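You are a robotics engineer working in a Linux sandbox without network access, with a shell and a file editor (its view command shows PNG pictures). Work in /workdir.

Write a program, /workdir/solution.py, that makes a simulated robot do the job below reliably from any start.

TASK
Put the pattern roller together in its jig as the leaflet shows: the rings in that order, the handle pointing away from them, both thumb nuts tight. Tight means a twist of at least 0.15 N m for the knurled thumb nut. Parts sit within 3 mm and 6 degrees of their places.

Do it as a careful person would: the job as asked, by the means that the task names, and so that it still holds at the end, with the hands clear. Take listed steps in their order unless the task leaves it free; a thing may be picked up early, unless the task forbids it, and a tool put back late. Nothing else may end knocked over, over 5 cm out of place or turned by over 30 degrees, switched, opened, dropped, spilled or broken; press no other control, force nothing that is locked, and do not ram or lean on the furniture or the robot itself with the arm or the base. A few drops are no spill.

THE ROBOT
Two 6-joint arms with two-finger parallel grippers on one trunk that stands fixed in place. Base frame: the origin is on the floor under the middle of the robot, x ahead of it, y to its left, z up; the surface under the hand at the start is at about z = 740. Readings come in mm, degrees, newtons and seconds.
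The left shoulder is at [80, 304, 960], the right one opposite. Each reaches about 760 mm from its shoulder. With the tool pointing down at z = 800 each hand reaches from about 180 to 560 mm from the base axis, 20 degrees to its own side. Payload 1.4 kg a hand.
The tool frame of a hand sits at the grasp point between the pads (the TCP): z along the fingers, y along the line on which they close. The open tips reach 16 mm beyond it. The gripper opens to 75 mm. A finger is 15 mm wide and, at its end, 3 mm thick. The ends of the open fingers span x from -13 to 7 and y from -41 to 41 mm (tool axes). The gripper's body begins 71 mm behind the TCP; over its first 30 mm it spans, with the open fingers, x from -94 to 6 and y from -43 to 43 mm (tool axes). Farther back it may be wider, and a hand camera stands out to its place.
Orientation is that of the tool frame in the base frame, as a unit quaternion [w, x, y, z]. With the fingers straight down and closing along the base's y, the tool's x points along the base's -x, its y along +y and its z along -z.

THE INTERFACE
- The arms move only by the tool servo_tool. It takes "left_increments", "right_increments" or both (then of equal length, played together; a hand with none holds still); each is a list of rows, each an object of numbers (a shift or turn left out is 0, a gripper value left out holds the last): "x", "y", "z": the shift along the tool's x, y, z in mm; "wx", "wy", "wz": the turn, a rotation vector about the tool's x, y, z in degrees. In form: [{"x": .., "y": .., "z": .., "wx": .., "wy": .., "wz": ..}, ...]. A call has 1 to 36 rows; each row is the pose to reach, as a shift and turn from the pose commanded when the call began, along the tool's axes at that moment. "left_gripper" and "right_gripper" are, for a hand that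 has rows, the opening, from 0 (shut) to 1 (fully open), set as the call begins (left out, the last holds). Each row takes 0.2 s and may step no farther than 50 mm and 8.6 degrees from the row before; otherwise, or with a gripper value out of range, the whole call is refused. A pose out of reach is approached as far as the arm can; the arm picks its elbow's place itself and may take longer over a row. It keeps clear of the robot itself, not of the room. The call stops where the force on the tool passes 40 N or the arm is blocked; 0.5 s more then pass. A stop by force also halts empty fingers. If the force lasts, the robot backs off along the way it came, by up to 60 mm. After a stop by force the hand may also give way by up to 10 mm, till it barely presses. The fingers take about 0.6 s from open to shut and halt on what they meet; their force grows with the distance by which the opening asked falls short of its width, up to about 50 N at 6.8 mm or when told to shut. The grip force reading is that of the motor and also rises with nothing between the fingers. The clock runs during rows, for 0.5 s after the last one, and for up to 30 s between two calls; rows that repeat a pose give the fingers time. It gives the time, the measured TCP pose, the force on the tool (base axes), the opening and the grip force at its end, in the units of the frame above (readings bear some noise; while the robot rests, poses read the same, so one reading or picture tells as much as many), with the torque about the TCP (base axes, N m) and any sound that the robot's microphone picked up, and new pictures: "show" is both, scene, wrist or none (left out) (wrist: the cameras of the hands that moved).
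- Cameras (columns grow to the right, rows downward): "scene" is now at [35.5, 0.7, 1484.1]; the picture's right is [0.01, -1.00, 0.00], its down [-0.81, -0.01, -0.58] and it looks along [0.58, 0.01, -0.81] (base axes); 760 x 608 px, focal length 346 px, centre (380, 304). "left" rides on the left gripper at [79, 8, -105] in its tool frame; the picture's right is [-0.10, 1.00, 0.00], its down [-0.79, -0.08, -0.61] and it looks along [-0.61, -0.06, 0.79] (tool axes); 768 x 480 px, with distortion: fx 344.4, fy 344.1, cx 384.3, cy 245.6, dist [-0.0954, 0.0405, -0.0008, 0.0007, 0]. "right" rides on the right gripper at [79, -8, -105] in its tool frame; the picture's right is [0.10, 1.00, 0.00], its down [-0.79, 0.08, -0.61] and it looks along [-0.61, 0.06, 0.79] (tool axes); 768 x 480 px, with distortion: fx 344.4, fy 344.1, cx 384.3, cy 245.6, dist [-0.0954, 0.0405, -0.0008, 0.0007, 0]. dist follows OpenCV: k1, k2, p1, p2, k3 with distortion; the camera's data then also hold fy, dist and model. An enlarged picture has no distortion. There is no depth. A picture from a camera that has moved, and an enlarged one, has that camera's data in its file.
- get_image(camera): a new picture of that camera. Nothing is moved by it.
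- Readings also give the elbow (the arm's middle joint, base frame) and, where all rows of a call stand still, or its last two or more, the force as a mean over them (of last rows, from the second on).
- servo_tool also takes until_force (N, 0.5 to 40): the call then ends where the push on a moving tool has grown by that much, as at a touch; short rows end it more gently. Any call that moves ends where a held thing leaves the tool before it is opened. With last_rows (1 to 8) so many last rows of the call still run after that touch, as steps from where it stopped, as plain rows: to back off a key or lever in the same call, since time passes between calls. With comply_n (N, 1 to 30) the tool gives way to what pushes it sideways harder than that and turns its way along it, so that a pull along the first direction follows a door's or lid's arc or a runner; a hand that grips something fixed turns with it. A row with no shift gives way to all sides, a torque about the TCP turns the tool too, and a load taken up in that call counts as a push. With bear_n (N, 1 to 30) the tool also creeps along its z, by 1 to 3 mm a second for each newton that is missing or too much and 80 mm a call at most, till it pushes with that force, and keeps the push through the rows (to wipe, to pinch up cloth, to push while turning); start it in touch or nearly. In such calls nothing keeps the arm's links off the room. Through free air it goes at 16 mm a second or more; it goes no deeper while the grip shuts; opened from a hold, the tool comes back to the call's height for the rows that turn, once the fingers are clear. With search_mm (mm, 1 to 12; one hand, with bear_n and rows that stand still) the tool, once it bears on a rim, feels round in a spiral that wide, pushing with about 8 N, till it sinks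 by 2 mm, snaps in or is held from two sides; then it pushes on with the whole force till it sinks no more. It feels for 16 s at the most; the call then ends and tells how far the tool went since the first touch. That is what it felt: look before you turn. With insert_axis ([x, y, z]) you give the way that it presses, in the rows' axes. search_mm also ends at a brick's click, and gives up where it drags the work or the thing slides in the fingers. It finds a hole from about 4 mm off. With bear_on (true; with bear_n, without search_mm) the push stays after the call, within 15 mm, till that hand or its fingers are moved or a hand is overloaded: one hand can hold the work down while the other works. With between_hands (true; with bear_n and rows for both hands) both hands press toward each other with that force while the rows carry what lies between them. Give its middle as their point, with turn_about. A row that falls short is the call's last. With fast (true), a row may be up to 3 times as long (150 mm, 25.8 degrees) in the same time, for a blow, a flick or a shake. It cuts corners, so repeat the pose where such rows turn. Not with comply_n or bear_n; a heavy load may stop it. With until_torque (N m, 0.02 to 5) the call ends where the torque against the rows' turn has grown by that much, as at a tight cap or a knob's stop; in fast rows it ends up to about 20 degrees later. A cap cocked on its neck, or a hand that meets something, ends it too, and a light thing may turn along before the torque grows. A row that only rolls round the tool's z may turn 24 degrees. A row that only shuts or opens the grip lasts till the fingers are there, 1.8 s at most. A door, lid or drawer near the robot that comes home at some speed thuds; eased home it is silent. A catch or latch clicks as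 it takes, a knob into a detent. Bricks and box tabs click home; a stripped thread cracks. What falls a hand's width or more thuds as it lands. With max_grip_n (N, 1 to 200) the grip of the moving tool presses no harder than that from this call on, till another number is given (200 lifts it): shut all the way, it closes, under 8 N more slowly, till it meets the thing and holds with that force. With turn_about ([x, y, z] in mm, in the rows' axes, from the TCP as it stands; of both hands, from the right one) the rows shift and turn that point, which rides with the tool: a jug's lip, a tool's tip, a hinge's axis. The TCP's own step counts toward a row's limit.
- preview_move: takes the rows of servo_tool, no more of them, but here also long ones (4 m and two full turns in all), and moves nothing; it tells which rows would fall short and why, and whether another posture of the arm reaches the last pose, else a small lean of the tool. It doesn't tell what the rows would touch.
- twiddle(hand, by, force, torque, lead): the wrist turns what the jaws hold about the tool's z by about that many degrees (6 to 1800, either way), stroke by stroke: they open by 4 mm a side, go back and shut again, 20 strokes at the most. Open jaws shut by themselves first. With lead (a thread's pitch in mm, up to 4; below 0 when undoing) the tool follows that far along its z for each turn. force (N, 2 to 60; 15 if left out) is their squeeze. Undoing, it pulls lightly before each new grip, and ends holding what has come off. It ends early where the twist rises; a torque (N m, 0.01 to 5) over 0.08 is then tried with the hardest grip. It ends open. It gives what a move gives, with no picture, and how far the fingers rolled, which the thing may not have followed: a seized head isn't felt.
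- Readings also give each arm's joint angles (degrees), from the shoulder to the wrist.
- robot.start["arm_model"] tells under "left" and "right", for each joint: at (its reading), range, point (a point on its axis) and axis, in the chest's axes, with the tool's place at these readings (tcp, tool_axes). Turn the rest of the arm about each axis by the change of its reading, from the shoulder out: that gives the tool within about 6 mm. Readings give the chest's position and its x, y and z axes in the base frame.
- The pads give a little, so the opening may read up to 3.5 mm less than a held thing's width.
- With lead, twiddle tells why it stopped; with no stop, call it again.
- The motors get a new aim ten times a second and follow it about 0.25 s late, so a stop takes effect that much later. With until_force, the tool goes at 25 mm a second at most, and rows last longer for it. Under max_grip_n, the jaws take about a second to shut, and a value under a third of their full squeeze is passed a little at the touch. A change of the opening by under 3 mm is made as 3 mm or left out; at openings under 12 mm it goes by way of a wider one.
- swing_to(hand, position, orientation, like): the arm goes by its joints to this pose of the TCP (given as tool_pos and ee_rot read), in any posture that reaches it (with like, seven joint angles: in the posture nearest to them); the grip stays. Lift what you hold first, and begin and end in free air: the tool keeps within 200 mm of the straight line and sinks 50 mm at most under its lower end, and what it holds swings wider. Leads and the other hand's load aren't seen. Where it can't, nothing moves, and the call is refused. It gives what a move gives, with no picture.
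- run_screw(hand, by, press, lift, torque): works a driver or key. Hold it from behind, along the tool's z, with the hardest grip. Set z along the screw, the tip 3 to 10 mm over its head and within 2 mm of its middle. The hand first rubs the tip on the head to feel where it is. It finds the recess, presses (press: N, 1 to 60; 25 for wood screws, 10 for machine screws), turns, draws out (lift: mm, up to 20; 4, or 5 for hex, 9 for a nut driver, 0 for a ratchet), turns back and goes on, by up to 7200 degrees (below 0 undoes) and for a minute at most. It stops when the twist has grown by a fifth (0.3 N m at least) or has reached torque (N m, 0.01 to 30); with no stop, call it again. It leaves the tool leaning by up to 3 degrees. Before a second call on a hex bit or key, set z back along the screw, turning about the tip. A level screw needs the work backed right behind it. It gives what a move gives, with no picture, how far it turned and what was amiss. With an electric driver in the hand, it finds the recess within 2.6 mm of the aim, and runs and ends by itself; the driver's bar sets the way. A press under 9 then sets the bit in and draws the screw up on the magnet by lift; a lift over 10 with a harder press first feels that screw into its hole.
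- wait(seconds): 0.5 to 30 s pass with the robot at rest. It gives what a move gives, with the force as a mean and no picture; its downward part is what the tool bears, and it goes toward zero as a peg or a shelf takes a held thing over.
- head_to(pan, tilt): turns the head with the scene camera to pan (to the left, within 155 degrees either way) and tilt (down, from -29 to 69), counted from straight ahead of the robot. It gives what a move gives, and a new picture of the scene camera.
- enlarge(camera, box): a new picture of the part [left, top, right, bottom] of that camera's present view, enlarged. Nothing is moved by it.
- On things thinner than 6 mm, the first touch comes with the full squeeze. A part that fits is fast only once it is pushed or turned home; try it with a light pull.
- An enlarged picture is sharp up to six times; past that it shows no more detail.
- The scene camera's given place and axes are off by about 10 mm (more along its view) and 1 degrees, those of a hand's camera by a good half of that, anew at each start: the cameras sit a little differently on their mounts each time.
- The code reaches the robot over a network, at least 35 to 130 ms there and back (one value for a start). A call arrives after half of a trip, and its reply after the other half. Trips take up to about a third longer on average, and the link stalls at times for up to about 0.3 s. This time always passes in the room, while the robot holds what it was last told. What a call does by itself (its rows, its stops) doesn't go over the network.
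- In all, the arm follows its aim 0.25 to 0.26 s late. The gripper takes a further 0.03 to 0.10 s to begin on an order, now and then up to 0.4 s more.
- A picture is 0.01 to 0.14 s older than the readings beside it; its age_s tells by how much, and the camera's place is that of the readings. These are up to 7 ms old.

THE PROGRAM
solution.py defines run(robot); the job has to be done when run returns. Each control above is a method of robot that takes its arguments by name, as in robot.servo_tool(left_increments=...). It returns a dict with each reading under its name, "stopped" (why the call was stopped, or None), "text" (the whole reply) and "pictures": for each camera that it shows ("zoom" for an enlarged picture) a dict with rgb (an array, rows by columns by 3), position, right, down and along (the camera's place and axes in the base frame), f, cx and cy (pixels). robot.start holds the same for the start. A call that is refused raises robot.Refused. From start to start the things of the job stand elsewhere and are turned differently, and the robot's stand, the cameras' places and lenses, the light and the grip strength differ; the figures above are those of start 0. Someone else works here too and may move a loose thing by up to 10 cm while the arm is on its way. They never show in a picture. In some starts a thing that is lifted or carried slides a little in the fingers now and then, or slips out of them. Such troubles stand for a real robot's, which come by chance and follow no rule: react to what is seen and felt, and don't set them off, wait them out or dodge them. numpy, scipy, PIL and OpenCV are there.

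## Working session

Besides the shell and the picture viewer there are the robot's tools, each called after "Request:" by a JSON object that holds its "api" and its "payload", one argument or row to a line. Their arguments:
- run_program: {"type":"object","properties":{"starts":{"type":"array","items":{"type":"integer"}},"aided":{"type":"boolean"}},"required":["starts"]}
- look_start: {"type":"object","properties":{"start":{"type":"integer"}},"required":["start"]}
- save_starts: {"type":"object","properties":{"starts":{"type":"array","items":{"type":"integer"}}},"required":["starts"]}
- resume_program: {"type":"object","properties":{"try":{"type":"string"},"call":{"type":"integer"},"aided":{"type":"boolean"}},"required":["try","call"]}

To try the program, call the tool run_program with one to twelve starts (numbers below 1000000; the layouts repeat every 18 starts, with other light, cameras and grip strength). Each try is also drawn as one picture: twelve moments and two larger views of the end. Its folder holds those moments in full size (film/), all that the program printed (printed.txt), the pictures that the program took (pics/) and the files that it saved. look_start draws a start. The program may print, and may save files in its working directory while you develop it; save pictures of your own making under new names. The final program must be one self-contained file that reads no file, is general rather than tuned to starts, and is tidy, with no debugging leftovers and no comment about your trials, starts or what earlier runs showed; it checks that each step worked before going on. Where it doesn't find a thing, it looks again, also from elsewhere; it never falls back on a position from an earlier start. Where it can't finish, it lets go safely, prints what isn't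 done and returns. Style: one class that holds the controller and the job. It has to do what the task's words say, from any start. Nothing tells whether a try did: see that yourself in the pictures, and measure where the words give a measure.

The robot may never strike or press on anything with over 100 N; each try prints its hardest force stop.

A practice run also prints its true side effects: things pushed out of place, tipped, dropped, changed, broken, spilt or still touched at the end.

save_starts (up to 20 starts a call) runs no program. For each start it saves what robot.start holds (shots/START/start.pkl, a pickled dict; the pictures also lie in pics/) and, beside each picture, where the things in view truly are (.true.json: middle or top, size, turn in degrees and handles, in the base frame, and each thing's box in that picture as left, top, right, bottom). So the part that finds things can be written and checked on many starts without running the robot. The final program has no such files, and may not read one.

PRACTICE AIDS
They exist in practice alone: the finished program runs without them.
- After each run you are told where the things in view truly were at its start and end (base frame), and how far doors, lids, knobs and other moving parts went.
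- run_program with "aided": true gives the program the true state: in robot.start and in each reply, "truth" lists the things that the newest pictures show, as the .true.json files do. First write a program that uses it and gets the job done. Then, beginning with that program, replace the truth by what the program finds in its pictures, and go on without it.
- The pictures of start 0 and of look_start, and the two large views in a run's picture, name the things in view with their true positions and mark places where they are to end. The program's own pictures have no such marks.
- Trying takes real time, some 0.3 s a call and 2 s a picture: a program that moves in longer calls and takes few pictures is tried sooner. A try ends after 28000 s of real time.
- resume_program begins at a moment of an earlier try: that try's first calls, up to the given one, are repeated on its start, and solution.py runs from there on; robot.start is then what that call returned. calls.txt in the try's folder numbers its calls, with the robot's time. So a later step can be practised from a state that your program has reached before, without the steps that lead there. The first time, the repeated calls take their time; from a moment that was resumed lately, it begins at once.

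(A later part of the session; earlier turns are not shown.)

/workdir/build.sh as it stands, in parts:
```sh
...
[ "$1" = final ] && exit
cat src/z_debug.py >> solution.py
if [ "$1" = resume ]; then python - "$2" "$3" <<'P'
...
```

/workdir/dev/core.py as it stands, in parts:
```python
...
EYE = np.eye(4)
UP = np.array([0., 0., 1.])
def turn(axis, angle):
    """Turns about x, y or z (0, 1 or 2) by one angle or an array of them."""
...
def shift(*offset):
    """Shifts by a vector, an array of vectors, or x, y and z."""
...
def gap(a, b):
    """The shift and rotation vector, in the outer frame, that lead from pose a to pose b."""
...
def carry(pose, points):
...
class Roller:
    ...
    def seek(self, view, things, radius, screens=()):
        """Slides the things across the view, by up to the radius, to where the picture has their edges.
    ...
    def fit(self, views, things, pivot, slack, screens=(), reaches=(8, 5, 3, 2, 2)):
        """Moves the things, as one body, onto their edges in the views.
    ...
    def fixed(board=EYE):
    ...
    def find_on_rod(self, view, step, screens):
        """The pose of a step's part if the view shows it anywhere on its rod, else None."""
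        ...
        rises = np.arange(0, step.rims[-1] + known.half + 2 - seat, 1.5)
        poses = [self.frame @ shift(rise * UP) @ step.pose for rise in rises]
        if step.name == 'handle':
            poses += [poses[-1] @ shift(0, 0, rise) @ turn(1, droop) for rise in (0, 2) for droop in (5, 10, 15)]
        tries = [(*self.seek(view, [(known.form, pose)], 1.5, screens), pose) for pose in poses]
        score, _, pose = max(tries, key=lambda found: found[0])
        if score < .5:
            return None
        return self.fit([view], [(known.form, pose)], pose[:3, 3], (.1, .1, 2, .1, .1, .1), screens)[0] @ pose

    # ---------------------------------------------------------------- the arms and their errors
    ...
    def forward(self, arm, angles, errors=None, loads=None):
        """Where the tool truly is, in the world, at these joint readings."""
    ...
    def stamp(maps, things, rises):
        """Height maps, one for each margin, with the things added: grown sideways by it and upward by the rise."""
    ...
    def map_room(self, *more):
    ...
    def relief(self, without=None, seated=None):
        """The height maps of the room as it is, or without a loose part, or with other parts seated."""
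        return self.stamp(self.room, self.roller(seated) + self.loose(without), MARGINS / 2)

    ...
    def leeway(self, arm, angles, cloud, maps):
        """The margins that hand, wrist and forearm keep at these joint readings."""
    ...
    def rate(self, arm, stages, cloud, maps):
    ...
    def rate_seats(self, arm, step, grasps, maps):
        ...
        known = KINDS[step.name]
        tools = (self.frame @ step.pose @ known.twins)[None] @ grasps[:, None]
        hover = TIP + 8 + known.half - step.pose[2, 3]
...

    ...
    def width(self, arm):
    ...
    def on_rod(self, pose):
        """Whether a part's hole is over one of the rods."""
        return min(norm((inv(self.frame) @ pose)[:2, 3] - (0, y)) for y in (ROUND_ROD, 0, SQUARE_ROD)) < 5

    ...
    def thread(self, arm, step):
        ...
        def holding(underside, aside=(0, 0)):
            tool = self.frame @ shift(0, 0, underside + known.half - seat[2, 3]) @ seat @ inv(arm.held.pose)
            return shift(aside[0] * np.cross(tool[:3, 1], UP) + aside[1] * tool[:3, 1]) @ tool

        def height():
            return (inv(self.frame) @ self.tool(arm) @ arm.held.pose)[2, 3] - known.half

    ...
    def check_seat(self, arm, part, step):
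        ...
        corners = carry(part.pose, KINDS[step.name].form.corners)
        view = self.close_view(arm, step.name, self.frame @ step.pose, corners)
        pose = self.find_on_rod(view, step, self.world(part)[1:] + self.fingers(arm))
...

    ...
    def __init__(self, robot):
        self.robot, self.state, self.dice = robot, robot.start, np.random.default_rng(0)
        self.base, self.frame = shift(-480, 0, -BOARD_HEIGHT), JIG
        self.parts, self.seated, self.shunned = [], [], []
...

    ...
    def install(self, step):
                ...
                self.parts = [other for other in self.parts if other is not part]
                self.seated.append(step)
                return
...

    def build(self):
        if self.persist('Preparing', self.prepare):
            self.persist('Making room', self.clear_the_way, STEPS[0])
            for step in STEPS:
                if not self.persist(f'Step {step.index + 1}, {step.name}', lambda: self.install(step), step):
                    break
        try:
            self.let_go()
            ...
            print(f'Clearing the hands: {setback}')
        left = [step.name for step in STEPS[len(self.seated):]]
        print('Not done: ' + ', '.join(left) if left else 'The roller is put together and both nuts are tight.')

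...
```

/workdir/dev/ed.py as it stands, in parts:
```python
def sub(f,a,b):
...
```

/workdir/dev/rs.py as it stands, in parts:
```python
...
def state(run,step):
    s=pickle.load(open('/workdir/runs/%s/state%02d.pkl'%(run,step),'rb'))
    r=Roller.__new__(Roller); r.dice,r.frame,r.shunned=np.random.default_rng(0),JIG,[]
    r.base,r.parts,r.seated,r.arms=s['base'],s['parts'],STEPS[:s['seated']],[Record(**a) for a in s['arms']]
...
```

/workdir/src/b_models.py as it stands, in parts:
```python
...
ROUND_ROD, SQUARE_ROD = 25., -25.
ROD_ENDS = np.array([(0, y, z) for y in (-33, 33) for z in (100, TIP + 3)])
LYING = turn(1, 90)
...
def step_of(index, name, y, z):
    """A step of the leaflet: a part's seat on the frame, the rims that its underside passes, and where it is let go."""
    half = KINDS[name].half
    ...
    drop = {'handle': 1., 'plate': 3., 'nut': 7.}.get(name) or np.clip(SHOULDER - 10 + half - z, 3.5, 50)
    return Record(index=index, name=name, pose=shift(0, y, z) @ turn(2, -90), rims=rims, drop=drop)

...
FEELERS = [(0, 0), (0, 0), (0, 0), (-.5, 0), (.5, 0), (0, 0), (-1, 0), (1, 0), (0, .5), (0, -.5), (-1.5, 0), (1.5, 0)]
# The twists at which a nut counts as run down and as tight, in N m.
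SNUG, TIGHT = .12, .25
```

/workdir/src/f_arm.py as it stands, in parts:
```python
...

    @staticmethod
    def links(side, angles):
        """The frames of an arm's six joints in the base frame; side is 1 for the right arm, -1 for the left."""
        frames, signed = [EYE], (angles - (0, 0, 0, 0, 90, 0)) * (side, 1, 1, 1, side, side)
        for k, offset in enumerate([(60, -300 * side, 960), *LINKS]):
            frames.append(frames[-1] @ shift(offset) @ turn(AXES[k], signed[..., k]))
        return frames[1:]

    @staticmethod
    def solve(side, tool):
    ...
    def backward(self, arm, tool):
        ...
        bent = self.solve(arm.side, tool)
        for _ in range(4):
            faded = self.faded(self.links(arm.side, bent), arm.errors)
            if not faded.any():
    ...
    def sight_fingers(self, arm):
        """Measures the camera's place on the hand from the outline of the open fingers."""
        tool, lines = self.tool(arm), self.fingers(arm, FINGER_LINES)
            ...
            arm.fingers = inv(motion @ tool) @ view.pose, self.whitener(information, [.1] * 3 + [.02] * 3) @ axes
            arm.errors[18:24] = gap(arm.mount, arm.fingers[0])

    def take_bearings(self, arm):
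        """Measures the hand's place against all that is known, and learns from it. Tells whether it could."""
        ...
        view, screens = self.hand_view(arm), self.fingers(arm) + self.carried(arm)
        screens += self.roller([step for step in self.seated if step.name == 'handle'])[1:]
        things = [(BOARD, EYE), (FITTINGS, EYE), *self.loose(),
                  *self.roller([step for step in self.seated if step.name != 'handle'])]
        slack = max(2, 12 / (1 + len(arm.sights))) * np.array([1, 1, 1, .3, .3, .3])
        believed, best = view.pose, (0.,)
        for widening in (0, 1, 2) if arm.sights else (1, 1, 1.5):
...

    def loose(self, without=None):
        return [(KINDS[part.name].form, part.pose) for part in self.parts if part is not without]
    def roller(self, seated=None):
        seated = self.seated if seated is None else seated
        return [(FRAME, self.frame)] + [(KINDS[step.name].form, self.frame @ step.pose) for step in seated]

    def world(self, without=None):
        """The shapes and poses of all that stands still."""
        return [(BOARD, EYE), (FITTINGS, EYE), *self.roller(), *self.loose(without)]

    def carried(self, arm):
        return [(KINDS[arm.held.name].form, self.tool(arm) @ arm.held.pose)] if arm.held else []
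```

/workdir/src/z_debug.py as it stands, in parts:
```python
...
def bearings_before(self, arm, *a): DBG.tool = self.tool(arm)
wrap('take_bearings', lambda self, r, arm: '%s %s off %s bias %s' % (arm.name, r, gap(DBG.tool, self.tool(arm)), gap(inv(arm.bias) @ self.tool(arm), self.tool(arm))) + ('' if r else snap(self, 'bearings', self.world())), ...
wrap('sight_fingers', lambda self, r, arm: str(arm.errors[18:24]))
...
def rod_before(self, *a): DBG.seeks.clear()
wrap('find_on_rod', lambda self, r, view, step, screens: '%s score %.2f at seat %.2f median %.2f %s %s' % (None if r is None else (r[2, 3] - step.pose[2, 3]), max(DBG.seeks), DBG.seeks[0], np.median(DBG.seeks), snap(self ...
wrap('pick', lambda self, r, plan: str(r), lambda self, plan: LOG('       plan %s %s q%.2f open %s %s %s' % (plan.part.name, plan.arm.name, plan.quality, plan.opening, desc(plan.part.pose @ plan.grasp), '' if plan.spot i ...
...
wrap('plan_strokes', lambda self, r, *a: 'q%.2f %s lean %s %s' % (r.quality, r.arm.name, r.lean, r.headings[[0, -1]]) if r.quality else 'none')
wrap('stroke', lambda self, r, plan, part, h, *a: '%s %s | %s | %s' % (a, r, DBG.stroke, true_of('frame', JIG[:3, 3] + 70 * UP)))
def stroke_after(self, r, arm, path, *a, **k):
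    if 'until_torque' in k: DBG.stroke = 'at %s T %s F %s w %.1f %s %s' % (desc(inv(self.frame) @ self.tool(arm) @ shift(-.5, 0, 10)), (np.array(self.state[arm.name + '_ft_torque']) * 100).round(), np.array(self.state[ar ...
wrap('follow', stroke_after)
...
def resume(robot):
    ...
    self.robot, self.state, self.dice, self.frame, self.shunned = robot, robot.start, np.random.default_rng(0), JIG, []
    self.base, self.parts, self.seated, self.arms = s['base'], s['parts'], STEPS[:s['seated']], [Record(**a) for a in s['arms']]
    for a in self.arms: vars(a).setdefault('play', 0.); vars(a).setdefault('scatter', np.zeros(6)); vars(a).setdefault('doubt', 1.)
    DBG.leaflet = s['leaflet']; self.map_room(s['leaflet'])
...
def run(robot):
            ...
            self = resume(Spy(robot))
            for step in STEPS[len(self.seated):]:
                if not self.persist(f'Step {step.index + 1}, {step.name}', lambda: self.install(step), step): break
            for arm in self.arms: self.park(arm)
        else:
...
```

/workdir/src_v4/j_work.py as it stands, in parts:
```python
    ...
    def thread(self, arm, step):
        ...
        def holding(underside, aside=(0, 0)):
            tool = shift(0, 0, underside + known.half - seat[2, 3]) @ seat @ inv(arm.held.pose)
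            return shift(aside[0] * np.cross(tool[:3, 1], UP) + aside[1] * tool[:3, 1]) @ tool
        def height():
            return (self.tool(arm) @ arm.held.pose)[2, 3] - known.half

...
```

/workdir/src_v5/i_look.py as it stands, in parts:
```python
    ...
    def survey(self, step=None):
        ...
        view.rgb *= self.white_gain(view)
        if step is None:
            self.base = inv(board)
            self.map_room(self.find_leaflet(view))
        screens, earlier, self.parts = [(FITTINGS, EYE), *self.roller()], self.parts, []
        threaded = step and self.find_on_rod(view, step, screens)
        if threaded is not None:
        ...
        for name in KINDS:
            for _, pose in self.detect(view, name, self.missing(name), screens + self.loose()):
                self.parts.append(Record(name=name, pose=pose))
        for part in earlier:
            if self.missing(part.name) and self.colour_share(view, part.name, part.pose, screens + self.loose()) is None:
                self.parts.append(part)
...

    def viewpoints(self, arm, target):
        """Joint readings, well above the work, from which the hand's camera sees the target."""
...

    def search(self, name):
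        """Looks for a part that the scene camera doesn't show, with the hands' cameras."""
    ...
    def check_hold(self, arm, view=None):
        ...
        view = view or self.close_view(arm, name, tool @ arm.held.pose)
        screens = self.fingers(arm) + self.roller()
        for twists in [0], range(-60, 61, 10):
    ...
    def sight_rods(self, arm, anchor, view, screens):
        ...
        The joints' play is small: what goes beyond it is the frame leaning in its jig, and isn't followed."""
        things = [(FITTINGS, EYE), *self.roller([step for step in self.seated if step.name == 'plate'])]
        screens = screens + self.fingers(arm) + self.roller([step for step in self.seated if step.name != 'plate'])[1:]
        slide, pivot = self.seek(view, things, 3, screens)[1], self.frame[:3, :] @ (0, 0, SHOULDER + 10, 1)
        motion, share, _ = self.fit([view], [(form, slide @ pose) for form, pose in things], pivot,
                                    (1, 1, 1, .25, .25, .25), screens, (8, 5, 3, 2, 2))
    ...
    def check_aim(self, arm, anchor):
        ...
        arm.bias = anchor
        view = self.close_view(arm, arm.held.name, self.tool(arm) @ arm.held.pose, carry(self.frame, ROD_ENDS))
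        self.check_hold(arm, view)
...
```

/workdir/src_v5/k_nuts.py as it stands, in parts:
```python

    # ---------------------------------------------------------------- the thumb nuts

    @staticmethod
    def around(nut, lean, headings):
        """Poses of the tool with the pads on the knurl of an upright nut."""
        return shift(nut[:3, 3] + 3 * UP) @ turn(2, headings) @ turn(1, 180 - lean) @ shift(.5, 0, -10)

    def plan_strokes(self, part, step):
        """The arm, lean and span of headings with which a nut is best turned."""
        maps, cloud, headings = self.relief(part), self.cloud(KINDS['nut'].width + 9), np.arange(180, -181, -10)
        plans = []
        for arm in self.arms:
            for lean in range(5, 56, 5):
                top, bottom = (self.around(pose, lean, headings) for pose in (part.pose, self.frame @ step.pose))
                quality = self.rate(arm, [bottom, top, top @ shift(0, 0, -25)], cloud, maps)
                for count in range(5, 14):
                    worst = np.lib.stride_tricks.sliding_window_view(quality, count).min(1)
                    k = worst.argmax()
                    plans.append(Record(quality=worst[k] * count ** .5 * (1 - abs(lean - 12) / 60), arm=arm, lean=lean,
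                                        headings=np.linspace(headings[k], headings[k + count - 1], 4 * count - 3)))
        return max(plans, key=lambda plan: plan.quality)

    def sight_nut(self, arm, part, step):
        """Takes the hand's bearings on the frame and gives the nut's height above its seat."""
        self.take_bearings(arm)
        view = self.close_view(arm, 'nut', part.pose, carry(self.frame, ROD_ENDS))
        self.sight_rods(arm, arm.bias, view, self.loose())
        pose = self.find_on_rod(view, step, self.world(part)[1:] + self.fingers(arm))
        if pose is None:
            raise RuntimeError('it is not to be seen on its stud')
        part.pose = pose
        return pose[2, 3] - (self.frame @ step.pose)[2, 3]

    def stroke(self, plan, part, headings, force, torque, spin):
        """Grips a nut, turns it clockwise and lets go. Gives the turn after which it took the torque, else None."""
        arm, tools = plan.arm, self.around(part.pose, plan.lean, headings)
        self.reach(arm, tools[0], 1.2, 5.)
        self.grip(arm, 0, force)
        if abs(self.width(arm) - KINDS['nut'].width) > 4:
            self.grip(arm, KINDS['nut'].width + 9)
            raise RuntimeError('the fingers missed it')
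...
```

```bash
cd /workdir && python - <<'E'
import sys; sys.path.insert(0,'dev')
from ed import sub
sub('b_models',"ROD_ENDS = np.array([(0, y, z) for y in (-33, 33) for z in (100, TIP + 3)])","ROD_ENDS = carry(JIG, np.array([(0, y, z) for y in (-33, 33) for z in (100, TIP + 3)]))")
sub('b_models',"a part's seat on the frame, the rims","a part's seat, the rims")
sub('b_models',"pose=shift(0, y, z) @ turn(2, -90)","pose=JIG @ shift(0, y, z) @ turn(2, -90)")
sub('b_models','''# The twists at which a nut counts as run down and as tight, in N m.
SNUG, TIGHT = .12, .25
''','''# The twist that the nuts are tightened with, in N m, and the fingers' opening between two strokes.
TIGHT, NUT_OPENING = .3, 33.
''')
sub('e_parts',"[self.frame @ shift(rise * UP) @ step.pose for","[shift(rise * UP) @ step.pose for")
sub('e_parts','''        tries = [(*self.seek(view, [(known.form, pose)], 1.5, screens), pose) for pose in poses]
        score, _, pose = max(tries, key=lambda found: found[0])
        if score < .5:
            return None
        return self.fit([view], [(known.form, pose)], pose[:3, 3], (.1, .1, 2, .1, .1, .1), screens)[0] @ pose
''','''        scores = np.array([self.seek(view, [(known.form, pose)], 1.5, screens)[0] for pose in poses])
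        best = 0., None
        for k in np.argsort(-scores)[:4]:
            if scores[k] > max(.5, .8 * scores.max()):
                motion, share, _ = self.fit([view], [(known.form, poses[k])], poses[k][:3, 3], (.2, .2, 2, .1, .1, .1), screens)
                best = max(best, (share, motion @ poses[k]), key=lambda found: found[0])
        return best[1]
''')
sub('f_arm','''        screens += self.roller([step for step in self.seated if step.name == 'handle'])[1:]
        things = [(BOARD, EYE), (FITTINGS, EYE), *self.loose(),
                  *self.roller([step for step in self.seated if step.name != 'handle'])]
''','''        handle = next((part for part in self.seated if part.name == 'handle'), None)
        things, screens = self.world(handle), screens + self.placed([handle] if handle else [])
''')
s=open('src/f_arm.py').read(); i=s.index('    def loose('); j=s.index('    def carried(')
open('src/f_arm.py','w').write(s[:i]+'''    @staticmethod
    def placed(parts, without=None):
        return [(KINDS[part.name].form, part.pose) for part in parts if part is not without]

    def world(self, without=None):
        """The shapes and poses of all that stands still, the board first."""
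        return self.fixed() + self.placed(self.seated + self.parts, without)

'''+s[j:])
sub('f_arm','for _ in range(4):\n            faded','for _ in range(5):\n            faded')
sub('g_plan',"        return self.stamp(self.room, self.roller(seated) + self.loose(without), MARGINS / 2)","        parts = (self.seated if seated is None else seated) + self.parts\n        return self.stamp(self.room, [(FRAME, JIG), *self.placed(parts, without)], MARGINS / 2)")
sub('g_plan',"or without a loose part, or","or without a part, or")
sub('g_plan',"(self.frame @ step.pose @ known.twins)","(step.pose @ known.twins)")
sub('i_look','''        screens, earlier, self.parts = [(FITTINGS, EYE), *self.roller()], self.parts, []
        threaded = step and self.find_on_rod(view, step, screens)''','''        earlier, self.parts = self.parts, []
        threaded = step and self.find_on_rod(view, step, self.world()[1:])''')
sub('i_look',"self.missing(name), screens + self.loose())","self.missing(name), self.world()[1:])")
sub('i_look',"part.pose, screens + self.loose())","part.pose, self.world()[1:])")
sub('i_look',"screens = self.fingers(arm) + self.roller()","screens = [(FRAME, JIG), *self.fingers(arm), *self.placed(self.seated)]")
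sub('i_look','''        things = [(FITTINGS, EYE), *self.roller([step for step in self.seated if step.name == 'plate'])]
        screens = screens + self.fingers(arm) + self.roller([step for step in self.seated if step.name != 'plate'])[1:]
        slide, pivot = self.seek(view, things, 3, screens)[1], self.frame[:3, :] @ (0, 0, SHOULDER + 10, 1)
''','''        things = self.fixed()[1:] + self.placed(part for part in self.seated if part.name == 'plate')
        screens = screens + self.fingers(arm) + self.placed(part for part in self.seated if part.name != 'plate')
        slide, pivot = self.seek(view, things, 3, screens)[1], JIG[:3, 3] + (SHOULDER + 10) * UP
''')
sub('i_look',"carry(self.frame, ROD_ENDS)","ROD_ENDS")
s=open('src/i_look.py').read(); i=s.index('    def viewpoints('); j=s.index('    def search(')
open('src/i_look.py','w').write(s[:i]+'''    def viewpoints(self, arm, target, elbows=(55, 160)):
        """Joint readings, well above the work and within a range of the elbow, from which the hand sees the target."""
        x, y, z, heading, lean = self.dice.uniform((-170, -380, 195, -130, -25), (200, 380, 240, 130, 35), (8000, 5)).T
        tools = shift(np.c_[x, y, z]) @ turn(2, heading) @ turn(1, 180 - lean)
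        seen = (inv(tools @ self.mount(arm)) @ (*target, 1))[:, :3]
        tools = tools[(abs(seen[:, 0]) < .6 * seen[:, 2]) & (abs(seen[:, 1] / seen[:, 2] + .2) < .3)]
        postures, spare = self.backward(arm, tools), np.array([15, 15, 0, 10, 15, 15])
        within = ((postures > LOWEST + spare) & (postures < HIGHEST - spare)).all(1)
        postures = postures[within & (postures[:, 2] > elbows[0]) & (postures[:, 2] < elbows[1])]
        return postures[self.leeway(arm, postures, self.cloud(75), self.relief()) == MARGINS[-1]]

    def learn_arm(self, arm):
        """Looks at the jig from postures far apart, some near full stretch, to learn where the hand truly is."""
        tried = []
        self.grip(arm, 75)
        for wanted, elbows in (4, (55, 160)), (6, (30, 38)):
            postures = self.viewpoints(arm, JIG[:3, 3] + 40 * UP, elbows)
            while len(postures) and len(arm.sights) < wanted and len(tried) < wanted + 6:
                apart = norm((postures[:, None] - (tried or postures.mean(0)[None])) * (3, 1, 1, 1, 1, 1), axis=2).min(1)
                tried.append(postures[apart.argmax() if tried else apart.argmin()])
                if self.travel(arm, tried[-1]) and (arm.fingers or self.sight_fingers(arm)):
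                    self.take_bearings(arm)
            if len(arm.sights) < 3:
                raise RuntimeError(f"the {arm.name} hand can't take its bearings")
        self.park(arm)

'''+s[j:])
sub('f_arm','''from the outline of the open fingers."""''','''from the outline of the open fingers. Tells whether it could."""''')
sub('f_arm','''            arm.errors[18:24] = gap(arm.mount, arm.fingers[0])
''','''            arm.errors[18:24] = gap(arm.mount, arm.fingers[0])
        return share > .6
''')
sub('f_arm',"        slack = max(2, 12 / (1 + len(arm.sights))) * np.array([1, 1, 1, .3, .3, .3])","        slack = max(2, 12 / (1 + len(arm.sights))) * np.array([1, 1, 1, .3, .3, .3])\n        slack[:3] += np.interp(self.angles(arm)[2], (35, 55), (4, 0))")
sub('j_work',"norm((inv(self.frame) @ pose)[:2, 3] - (0, y))","norm(pose[:2, 3] - JIG[:2, 3] - (0, y))")
sub('j_work',"tool = self.frame @ shift(0, 0, underside","tool = shift(0, 0, underside")
sub('j_work',"(inv(self.frame) @ self.tool(arm) @ arm.held.pose)[2, 3]","(self.tool(arm) @ arm.held.pose)[2, 3]")
sub('j_work',"step.name, self.frame @ step.pose, corners","step.name, step.pose, corners")
open('src/k_nuts.py','w').write('''
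    # ---------------------------------------------------------------- the thumb nuts

    @staticmethod
    def around(nut, lean, headings):
        """Poses of the tool with the pads on the knurl of an upright nut."""
        return shift(nut[:3, 3] + 3 * UP) @ turn(2, headings) @ turn(1, 180 - lean) @ shift(.5, 0, -10)

    def plan_strokes(self, part, step):
        """The arm, lean and span of headings with which a nut is best turned."""
        maps, cloud, headings = self.relief(part), self.cloud(NUT_OPENING), np.arange(180, -181, -10)
        plans = []
        for arm in self.arms:
            for lean in range(5, 56, 5):
                top, bottom = (self.around(pose, lean, headings) for pose in (part.pose, step.pose))
                quality = self.rate(arm, [bottom, top, top @ shift(0, 0, -25)], cloud, maps)
                for count in range(5, 19):
                    worst = np.lib.stride_tricks.sliding_window_view(quality, count).min(1)
                    k = worst.argmax()
                    plans.append(Record(quality=worst[k] * count ** .5 * (1 - abs(lean - 12) / 60), arm=arm, lean=lean,
                                        headings=np.linspace(headings[k], headings[k + count - 1], 4 * count - 3)))
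        return max(plans, key=lambda plan: plan.quality)

    def sight_nut(self, arm, part, step):
        """Takes the hand's bearings on the frame and gives the nut's height above its seat."""
        self.take_bearings(arm)
        view = self.close_view(arm, 'nut', part.pose, ROD_ENDS)
        self.sight_rods(arm, arm.bias, view, self.placed(self.parts))
        pose = self.find_on_rod(view, step, self.world(part)[1:] + self.fingers(arm))
        if pose is None:
            raise RuntimeError('it is not to be seen on its stud')
        part.pose = pose
        return pose[2, 3] - step.pose[2, 3]

    def stroke(self, plan, part, force, spin, **limit):
        """Grips a nut, turns it clockwise, lets go and turns back. Gives how far it turned, and if it met the limit."""
        arm, tools = plan.arm, self.around(part.pose, plan.lean, plan.headings)
        self.reach(arm, tools[0], 1.5, 5.)
        self.grip(arm, 0, force)
        if abs(self.width(arm) - KINDS['nut'].width) > 4:
            self.grip(arm, NUT_OPENING)
            raise RuntimeError('the fingers missed it')
        self.follow(arm, self.joint_path(arm, tools[1:]), 20., spin, **limit)
        stopped, end = bool(self.state['stopped']), (tools[:, :3, 1] @ self.tool(arm)[:3, 1]).argmax()
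        self.grip(arm, NUT_OPENING)
        self.follow(arm, self.joint_path(arm, tools[end::-1]), 40., 13., fast=True)
        return plan.headings[0] - plan.headings[end], stopped

    def screw(self, part, step):
        """Runs a nut down its stud, stroke by stroke, till a new stroke meets the full twist at once."""
        for _ in range(6):
            plan = self.plan_strokes(part, step)
            arm, (first, last) = plan.arm, self.around(part.pose, plan.lean, plan.headings[[0, -1]])
            self.grip(arm, NUT_OPENING)
            if plan.quality and self.go_to(arm, first @ shift(0, 0, -25), last):
                break
        else:
            raise RuntimeError('no hand can turn it')
        height = top = self.sight_nut(arm, part, step)
        unseen = total = 0.
        while total / 360 < top - height + 3:
            if height - (unseen + np.ptp(plan.headings)) / 360 > .9:
                turned, stopped = self.stroke(plan, part, 15, 8.)
            else:
                turned, stopped = self.stroke(plan, part, 40, 4., until_torque=TIGHT)
            unseen, total = unseen + turned, total + max(turned, 60)
            if stopped or unseen > 300:
                height, unseen = self.sight_nut(arm, part, step), 0.
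            if stopped and turned < 18 and height < 1.2:
                self.glide(arm, self.tool(arm) @ shift(0, 0, -25))
                return
        raise RuntimeError("it won't go down and get tight")
''')
sub('y_main',"self.base, self.frame = shift(-480, 0, -BOARD_HEIGHT), JIG","self.base = shift(-480, 0, -BOARD_HEIGHT)")
sub('y_main',"(self.frame @ step.pose)[:3, 3]","step.pose[:3, 3]")
sub('y_main',"self.seated.append(step)","self.seated.append(Record(name=step.name, pose=step.pose))")
sub('y_main','''    def build(self):
        if self.persist('Preparing', self.prepare):
            self.persist('Making room', self.clear_the_way, STEPS[0])
            for step in STEPS:
                if not self.persist(f'Step {step.index + 1}, {step.name}', lambda: self.install(step), step):
                    break
        try:''','''    def assemble(self):
        """Takes the leaflet's steps, then tries the first nut again, which the second may have eased."""
        for step in STEPS[len(self.seated):]:
            if not self.persist(f'Step {step.index + 1}, {step.name}', lambda: self.install(step), step):
                return False
        return self.persist('Trying the first nut', lambda: self.screw(self.seated[-2], STEPS[-2]))

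    def build(self):
        done = self.persist('Preparing', self.prepare)
        if done:
            self.persist('Making room', self.clear_the_way, STEPS[0])
            done = self.assemble()
        try:''')
sub('y_main','''        left = [step.name for step in STEPS[len(self.seated):]]
        print('Not done: ' + ', '.join(left) if left else 'The roller is put together and both nuts are tight.')''','''        left = ', '.join(step.name for step in STEPS[len(self.seated):]) or 'the last check of the first nut'
        print('The roller is put together and both nuts are tight.' if done else f'Not done: {left}.')''')
sub('i_look',"        if step is None:\n            self.base","        if not any(arm.sights for arm in self.arms):\n            self.base")
s=open('src/z_debug.py').read()
s=s.replace('self.frame @ step.pose','step.pose').replace('self.frame','JIG').replace('self.loose()','self.placed(self.parts)').replace('self.roller()','[(FRAME, JIG)] + self.placed(self.seated)')
s=s.replace("self.robot, self.state, self.dice, JIG, self.shunned = robot, robot.start, np.random.default_rng(0), JIG, []","self.robot, self.state, self.dice, self.shunned = robot, robot.start, np.random.default_rng(0), []")
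s=s.replace("STEPS[:s['seated']], [","[Record(name=t.name, pose=t.pose) for t in STEPS[:s['seated']]], [")
s=s.replace("vars(a).setdefault('play', 0.);","a.errors = np.r_[a.errors, 0, 0, 0][:27]; vars(a).setdefault('play', 0.);")
s=s.replace("""            for step in STEPS[len(self.seated):]:
                if not self.persist(f'Step {step.index + 1}, {step.name}', lambda: self.install(step), step): break
""","            print(self.assemble())\n")
s=s.replace("lambda self, r, plan, part, h, *a: '%s %s | %s | %s' % (a, r, DBG.stroke, true_of('frame', JIG[:3, 3] + 70 * UP))","lambda self, r, plan, part, *a, **k: '%s %s | %s | %s' % (a, r, DBG.stroke, true_of('frame', JIG[:3, 3] + 70 * UP))")
s=s.replace("if 'until_torque' in k: DBG.stroke","if a[:1] == (20.,): DBG.stroke")
s=s.replace("'%s %s off %s bias %s' % (arm.name, r, gap(DBG.tool, self.tool(arm)), gap(inv(arm.bias) @ self.tool(arm), self.tool(arm)))","'%s %s off %s bias %s q3 %.0f v %s' % (arm.name, r, gap(DBG.tool, self.tool(arm)), gap(inv(arm.bias) @ self.tool(arm), self.tool(arm))[:3], self.angles(arm)[2], arm.errors[24:].round())")
open('src/z_debug.py','w').write(s)
E
sed -i 's/r.dice,r.frame,r.shunned=np.random.default_rng(0),JIG,\[\]/r.dice,r.shunned=np.random.default_rng(0),[]/' dev/rs.py; cat dev/t18.py; ./build.sh; grep -n "frame\b" src/[c-y]*.py | cut -c1-170
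```

```text
from t13 import *
def calibrated(s):
    r=prepared(s); r.views=[]
    for arm in r.arms:
        for t,p,rd,k in sorted(r.robot.o,key=lambda o:not o[0].startswith('fing')):
            if not t.endswith(arm.name): continue
            r.state=rd; r.robot.enlarge=lambda **k:{'pictures':{'zoom':p}}
            if t.startswith('fing'): r.sight_fingers(arm); continue
            r.views.append((r.take_bearings(arm),r.fingers(arm)))
    return r
if __name__=='__main__':
  ims=[]
  for s in (18,21,27):
    r,v,B=scene(s); r=calibrated(s); P=[p.pose for p in r.parts if p.name=='handle'][0]
    for w,F in [(v,[])]+sorted([x for x in r.views if x[0]],key=lambda x:norm(r.project(x[0],P[:3,3]+50*P[:3,0])[0]-[384,150]))[:2]:
        u=r.project(w,carry(P,HANDLE.corners))[0]; c=((u.min(0)+u.max(0))/2); R=int(np.ptp(u,axis=0).max()/2+12); z=500/(2*R)
        M=np.array([[z,0,250-z*c[0]],[0,z,250-z*c[1]]]); im=cv2.warpAffine(w.rgb,M,(500,500),flags=cv2.INTER_CUBIC).clip(0,255).astype(np.uint8)
        for q in r.project(w,r.outline(w,[(HANDLE,P)])[0])[0]: cv2.circle(im,tuple((M@[*q,1]).astype(int)),1,(0,255,0),-1)
        ims.append(im)
  show(ims,3)
src/d_scene.py:35:        """The board's pose in the frame of the view, or None. It is the large oblong less red than the table."""
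src/f_arm.py:6:        """The frames of an arm's six joints in the base frame; side is 1 for the right arm, -1 for the left."""
src/f_arm.py:14:        """The joint angles that put the tool at a pose in the base frame."""
src/f_arm.py:33:        moments = [sum(np.cross(UP, place - frame[..., :3, 3]) * weight for k, weight, place in weights if k >= joint)
src/f_arm.py:34:                   for joint, frame in enumerate(frames)]
src/f_arm.py:35:        torques = [(moment * frame[..., :3, axis]).sum(-1) for moment, frame, axis in zip(moments, frames, AXES)]
src/f_arm.py:44:        shoulder, elbow, wrist = (frame[..., :3, 3] for frame in frames[1:4])
src/g_plan.py:62:        elbow, wrist, hand = ((self.base @ frame)[:, None, :3, 3] for frame in self.links(arm.side, angles)[2:5])
src/g_plan.py:93:        """Poses of the tool in the frame of a part that lies so, with the fingertips just clear of its support."""
src/i_look.py:122:        The joints' play is small: what goes beyond it is the frame leaning in its jig, and isn't followed."""
src/k_nuts.py:25:        """Takes the hand's bearings on the frame and gives the nut's height above its seat."""
```

```bash
cd /workdir/dev && cat > t31.py <<'E'
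from t18 import *
for s in (18,20,21,22,23,25,27,28):
    r=calibrated(s); [setattr(a,"bias",EYE) for a in r.arms]; r.shunned=[]; r.map_room(r.leaflet); print('==',s,(inv(r.base)[:3,3]+[35,20,0]).round(),end=' ')
    for a in r.arms:
        for e in (55,160),(30,38):
            t0=time.time(); P=r.viewpoints(a,JIG[:3,3]+40*UP,e); print(a.name[0],len(P),(P[:,0].min().round(),P[:,0].max().round()) if len(P) else '',end=' | ')
    print('%.1f'%(time.time()-t0))
E
python t31.py 2>&1 | sed 's/np.float64//g'
```

```text
== 18 [458. 139. 758.] l 444 ((-52.0), (62.0)) | l 0  | r 273 ((2.0), (67.0)) | r 4 ((12.0), (46.0)) | 0.2
== 20 [467. -40. 746.] l 480 ((-16.0), (69.0)) | l 1 ((19.0), (19.0)) | r 334 ((-36.0), (63.0)) | r 0  | 0.2
== 21 [427. -58. 746.] l 376 ((-10.0), (73.0)) | l 0  | r 580 ((-40.0), (74.0)) | r 0  | 0.2
== 22 [515. 108. 749.] l 449 ((-36.0), (54.0)) | l 2 ((-1.0), (49.0)) | r 244 ((-6.0), (56.0)) | r 5 ((23.0), (52.0)) | 0.2
== 23 [436.  41. 753.] l 689 ((-47.0), (71.0)) | l 0  | r 351 ((-20.0), (70.0)) | r 0  | 0.2
== 25 [515. -12. 751.] l 288 ((-13.0), (61.0)) | l 2 ((37.0), (50.0)) | r 326 ((-29.0), (60.0)) | r 3 ((11.0), (25.0)) | 0.2
== 27 [584.  90. 752.] l 201 ((-28.0), (46.0)) | l 0  | r 183 ((-6.0), (50.0)) | r 5 ((22.0), (39.0)) | 0.2
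== 28 [489.  93. 755.] l 454 ((-41.0), (62.0)) | l 0  | r 329 ((-8.0), (62.0)) | r 4 ((23.0), (67.0)) | 0.2
```

```bash
cd /workdir && python - <<'E'
import sys; sys.path.insert(0,'dev')
from ed import sub
sub('i_look','''        x, y, z, heading, lean = self.dice.uniform((-170, -380, 195, -130, -25), (200, 380, 240, 130, 35), (8000, 5)).T
        tools = shift(np.c_[x, y, z]) @ turn(2, heading) @ turn(1, 180 - lean)
''','''        x, y, z, heading, lean = self.dice.uniform((-170, -380, 120, -130, -25), (200, 380, 230, 130, 35), (20000, 5)).T
        z = np.where(np.hypot(x - JIG[0, 3], y - JIG[1, 3]) < 120, np.maximum(z, 195), z)
        tools = shift(np.c_[x, y, z]) @ turn(2, heading) @ turn(1, 180 - lean)
''')
sub('i_look',"spare = self.backward(arm, tools), np.array([15, 15, 0, 10, 15, 15])","spare = self.backward(arm, tools), np.array([15, 15, 0, 8, 15, 15])")
sub('i_look',"(postures[:, 2] < elbows[1])]","(postures[:, 2] < elbows[1])][:400]")
E
cd dev; python t31.py 2>&1 | sed 's/np.float64//g'
```

```text
== 18 [458. 139. 758.] l 382 ((-52.0), (66.0)) | l 0  | r 396 ((-2.0), (68.0)) | r 18 ((18.0), (64.0)) | 0.2
== 20 [467. -40. 746.] l 392 ((-12.0), (69.0)) | l 15 ((1.0), (62.0)) | r 379 ((-28.0), (67.0)) | r 7 ((9.0), (58.0)) | 0.2
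== 21 [427. -58. 746.] l 380 ((-10.0), (74.0)) | l 5 ((3.0), (64.0)) | r 373 ((-45.0), (76.0)) | r 1 ((18.0), (18.0)) | 0.2
== 22 [515. 108. 749.] l 399 ((-32.0), (55.0)) | l 10 ((-13.0), (55.0)) | r 400 ((-12.0), (62.0)) | r 18 ((3.0), (55.0)) | 0.2
== 23 [436.  41. 753.] l 375 ((-30.0), (71.0)) | l 3 ((22.0), (26.0)) | r 377 ((-21.0), (70.0)) | r 0  | 0.2
== 25 [515. -12. 751.] l 399 ((-14.0), (61.0)) | l 12 ((6.0), (49.0)) | r 398 ((-23.0), (64.0)) | r 19 ((-12.0), (65.0)) | 0.2
== 27 [584.  90. 752.] l 400 ((-27.0), (51.0)) | l 6 ((5.0), (52.0)) | r 400 ((-11.0), (57.0)) | r 19 ((-3.0), (52.0)) | 0.2
== 28 [489.  93. 755.] l 387 ((-36.0), (59.0)) | l 1 ((12.0), (12.0)) | r 395 ((-14.0), (66.0)) | r 12 ((7.0), (63.0)) | 0.2
```

```bash
cd /workdir && python - <<'E'
s=open('src/i_look.py').read(); i=s.index('    def viewpoints('); j=s.index('    def learn_arm(')
open('src/i_look.py','w').write(s[:i]+'''    def viewpoints(self, arm, target, elbows=(55, 130)):
        """Joint readings, well above the work and within a range of the elbow, from which the hand sees the target."""
        postures = self.dice.uniform((-45, -20, elbows[0], 0, 60, -103), (70, 80, elbows[1], 80, 120, 103), (20000, 6))
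        tools = self.forward(arm, postures)
        seen = (inv(tools @ self.mount(arm)) @ (*target, 1))[:, :3]
        fit = (abs(seen[:, :2] / abs(seen[:, 2:]) - (0, -.15)) < (.7, .35)).all(1) & (seen[:, 2] > 0) & (seen[:, 2] < 480)
        floor = np.where(norm(tools[:, :2, 3] - JIG[:2, 3], axis=1) < 120, 195, 110)
        postures = postures[fit & (tools[:, 2, 3] > floor) & (tools[:, 2, 3] < 230) & (tools[:, 2, 2] < -.75)][:400]
        return postures[self.leeway(arm, postures, self.cloud(75), self.relief()) == MARGINS[-1]]

'''+s[j:])
import sys; sys.path.insert(0,'dev')
from ed import sub
sub('i_look','(4, (55, 160))','(4, (55, 130))')
E
cd dev; sed -i 's/(55,160)/(55,130)/' t31.py; python t31.py 2>&1 | sed 's/np.float64//g'
```

```text
== 18 [458. 139. 758.] l 340 ((-45.0), (66.0)) | l 14 ((-28.0), (52.0)) | r 357 ((-4.0), (70.0)) | r 93 ((-1.0), (70.0)) | 0.2
== 20 [467. -40. 746.] l 379 ((-28.0), (70.0)) | l 65 ((-5.0), (63.0)) | r 349 ((-35.0), (70.0)) | r 36 ((-7.0), (66.0)) | 0.3
== 21 [427. -58. 746.] l 364 ((-20.0), (70.0)) | l 51 ((11.0), (68.0)) | r 366 ((-40.0), (67.0)) | r 21 ((14.0), (66.0)) | 0.3
== 22 [515. 108. 749.] l 361 ((-30.0), (70.0)) | l 62 ((-21.0), (68.0)) | r 393 ((-8.0), (70.0)) | r 107 ((2.0), (69.0)) | 0.2
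== 23 [436.  41. 753.] l 370 ((-44.0), (70.0)) | l 43 ((11.0), (68.0)) | r 368 ((-14.0), (70.0)) | r 22 ((14.0), (69.0)) | 0.2
== 25 [515. -12. 751.] l 378 ((-28.0), (70.0)) | l 71 ((-5.0), (63.0)) | r 382 ((-35.0), (70.0)) | r 77 ((-8.0), (69.0)) | 0.2
== 27 [584.  90. 752.] l 381 ((-33.0), (70.0)) | l 63 ((-21.0), (68.0)) | r 398 ((-5.0), (70.0)) | r 153 ((-2.0), (69.0)) | 0.2
== 28 [489.  93. 755.] l 356 ((-44.0), (70.0)) | l 31 ((-12.0), (68.0)) | r 387 ((-7.0), (70.0)) | r 71 ((3.0), (69.0)) | 0.3
```

```bash
cd /workdir && cat >> build.sh <<'E'
if [ "$1" = debug ] && [ -n "$2" ]; then cat "$2" >> solution.py; python -m py_compile solution.py; fi
E
cat > dev/few.py <<'E'
class Enough(Exception): pass
_screw, _stroke = Roller.screw, Roller.stroke
def few_stroke(self, *a, **k):
    DBG.strokes += 1
    if DBG.strokes > 2: raise Enough
    return _stroke(self, *a, **k)
def few_screw(self, part, step):
    if len(self.seated) == 14: return
    DBG.strokes = 0
    try: _screw(self, part, step)
    except Enough:
        arm = min(self.arms, key=lambda arm: norm(self.tool(arm)[:3, 3] - part.pose[:3, 3]))
        self.glide(arm, self.tool(arm) @ shift(0, 0, -25))
Roller.screw, Roller.stroke = few_screw, few_stroke
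E
./build.sh debug dev/few.py
```

```text
(no output)
```

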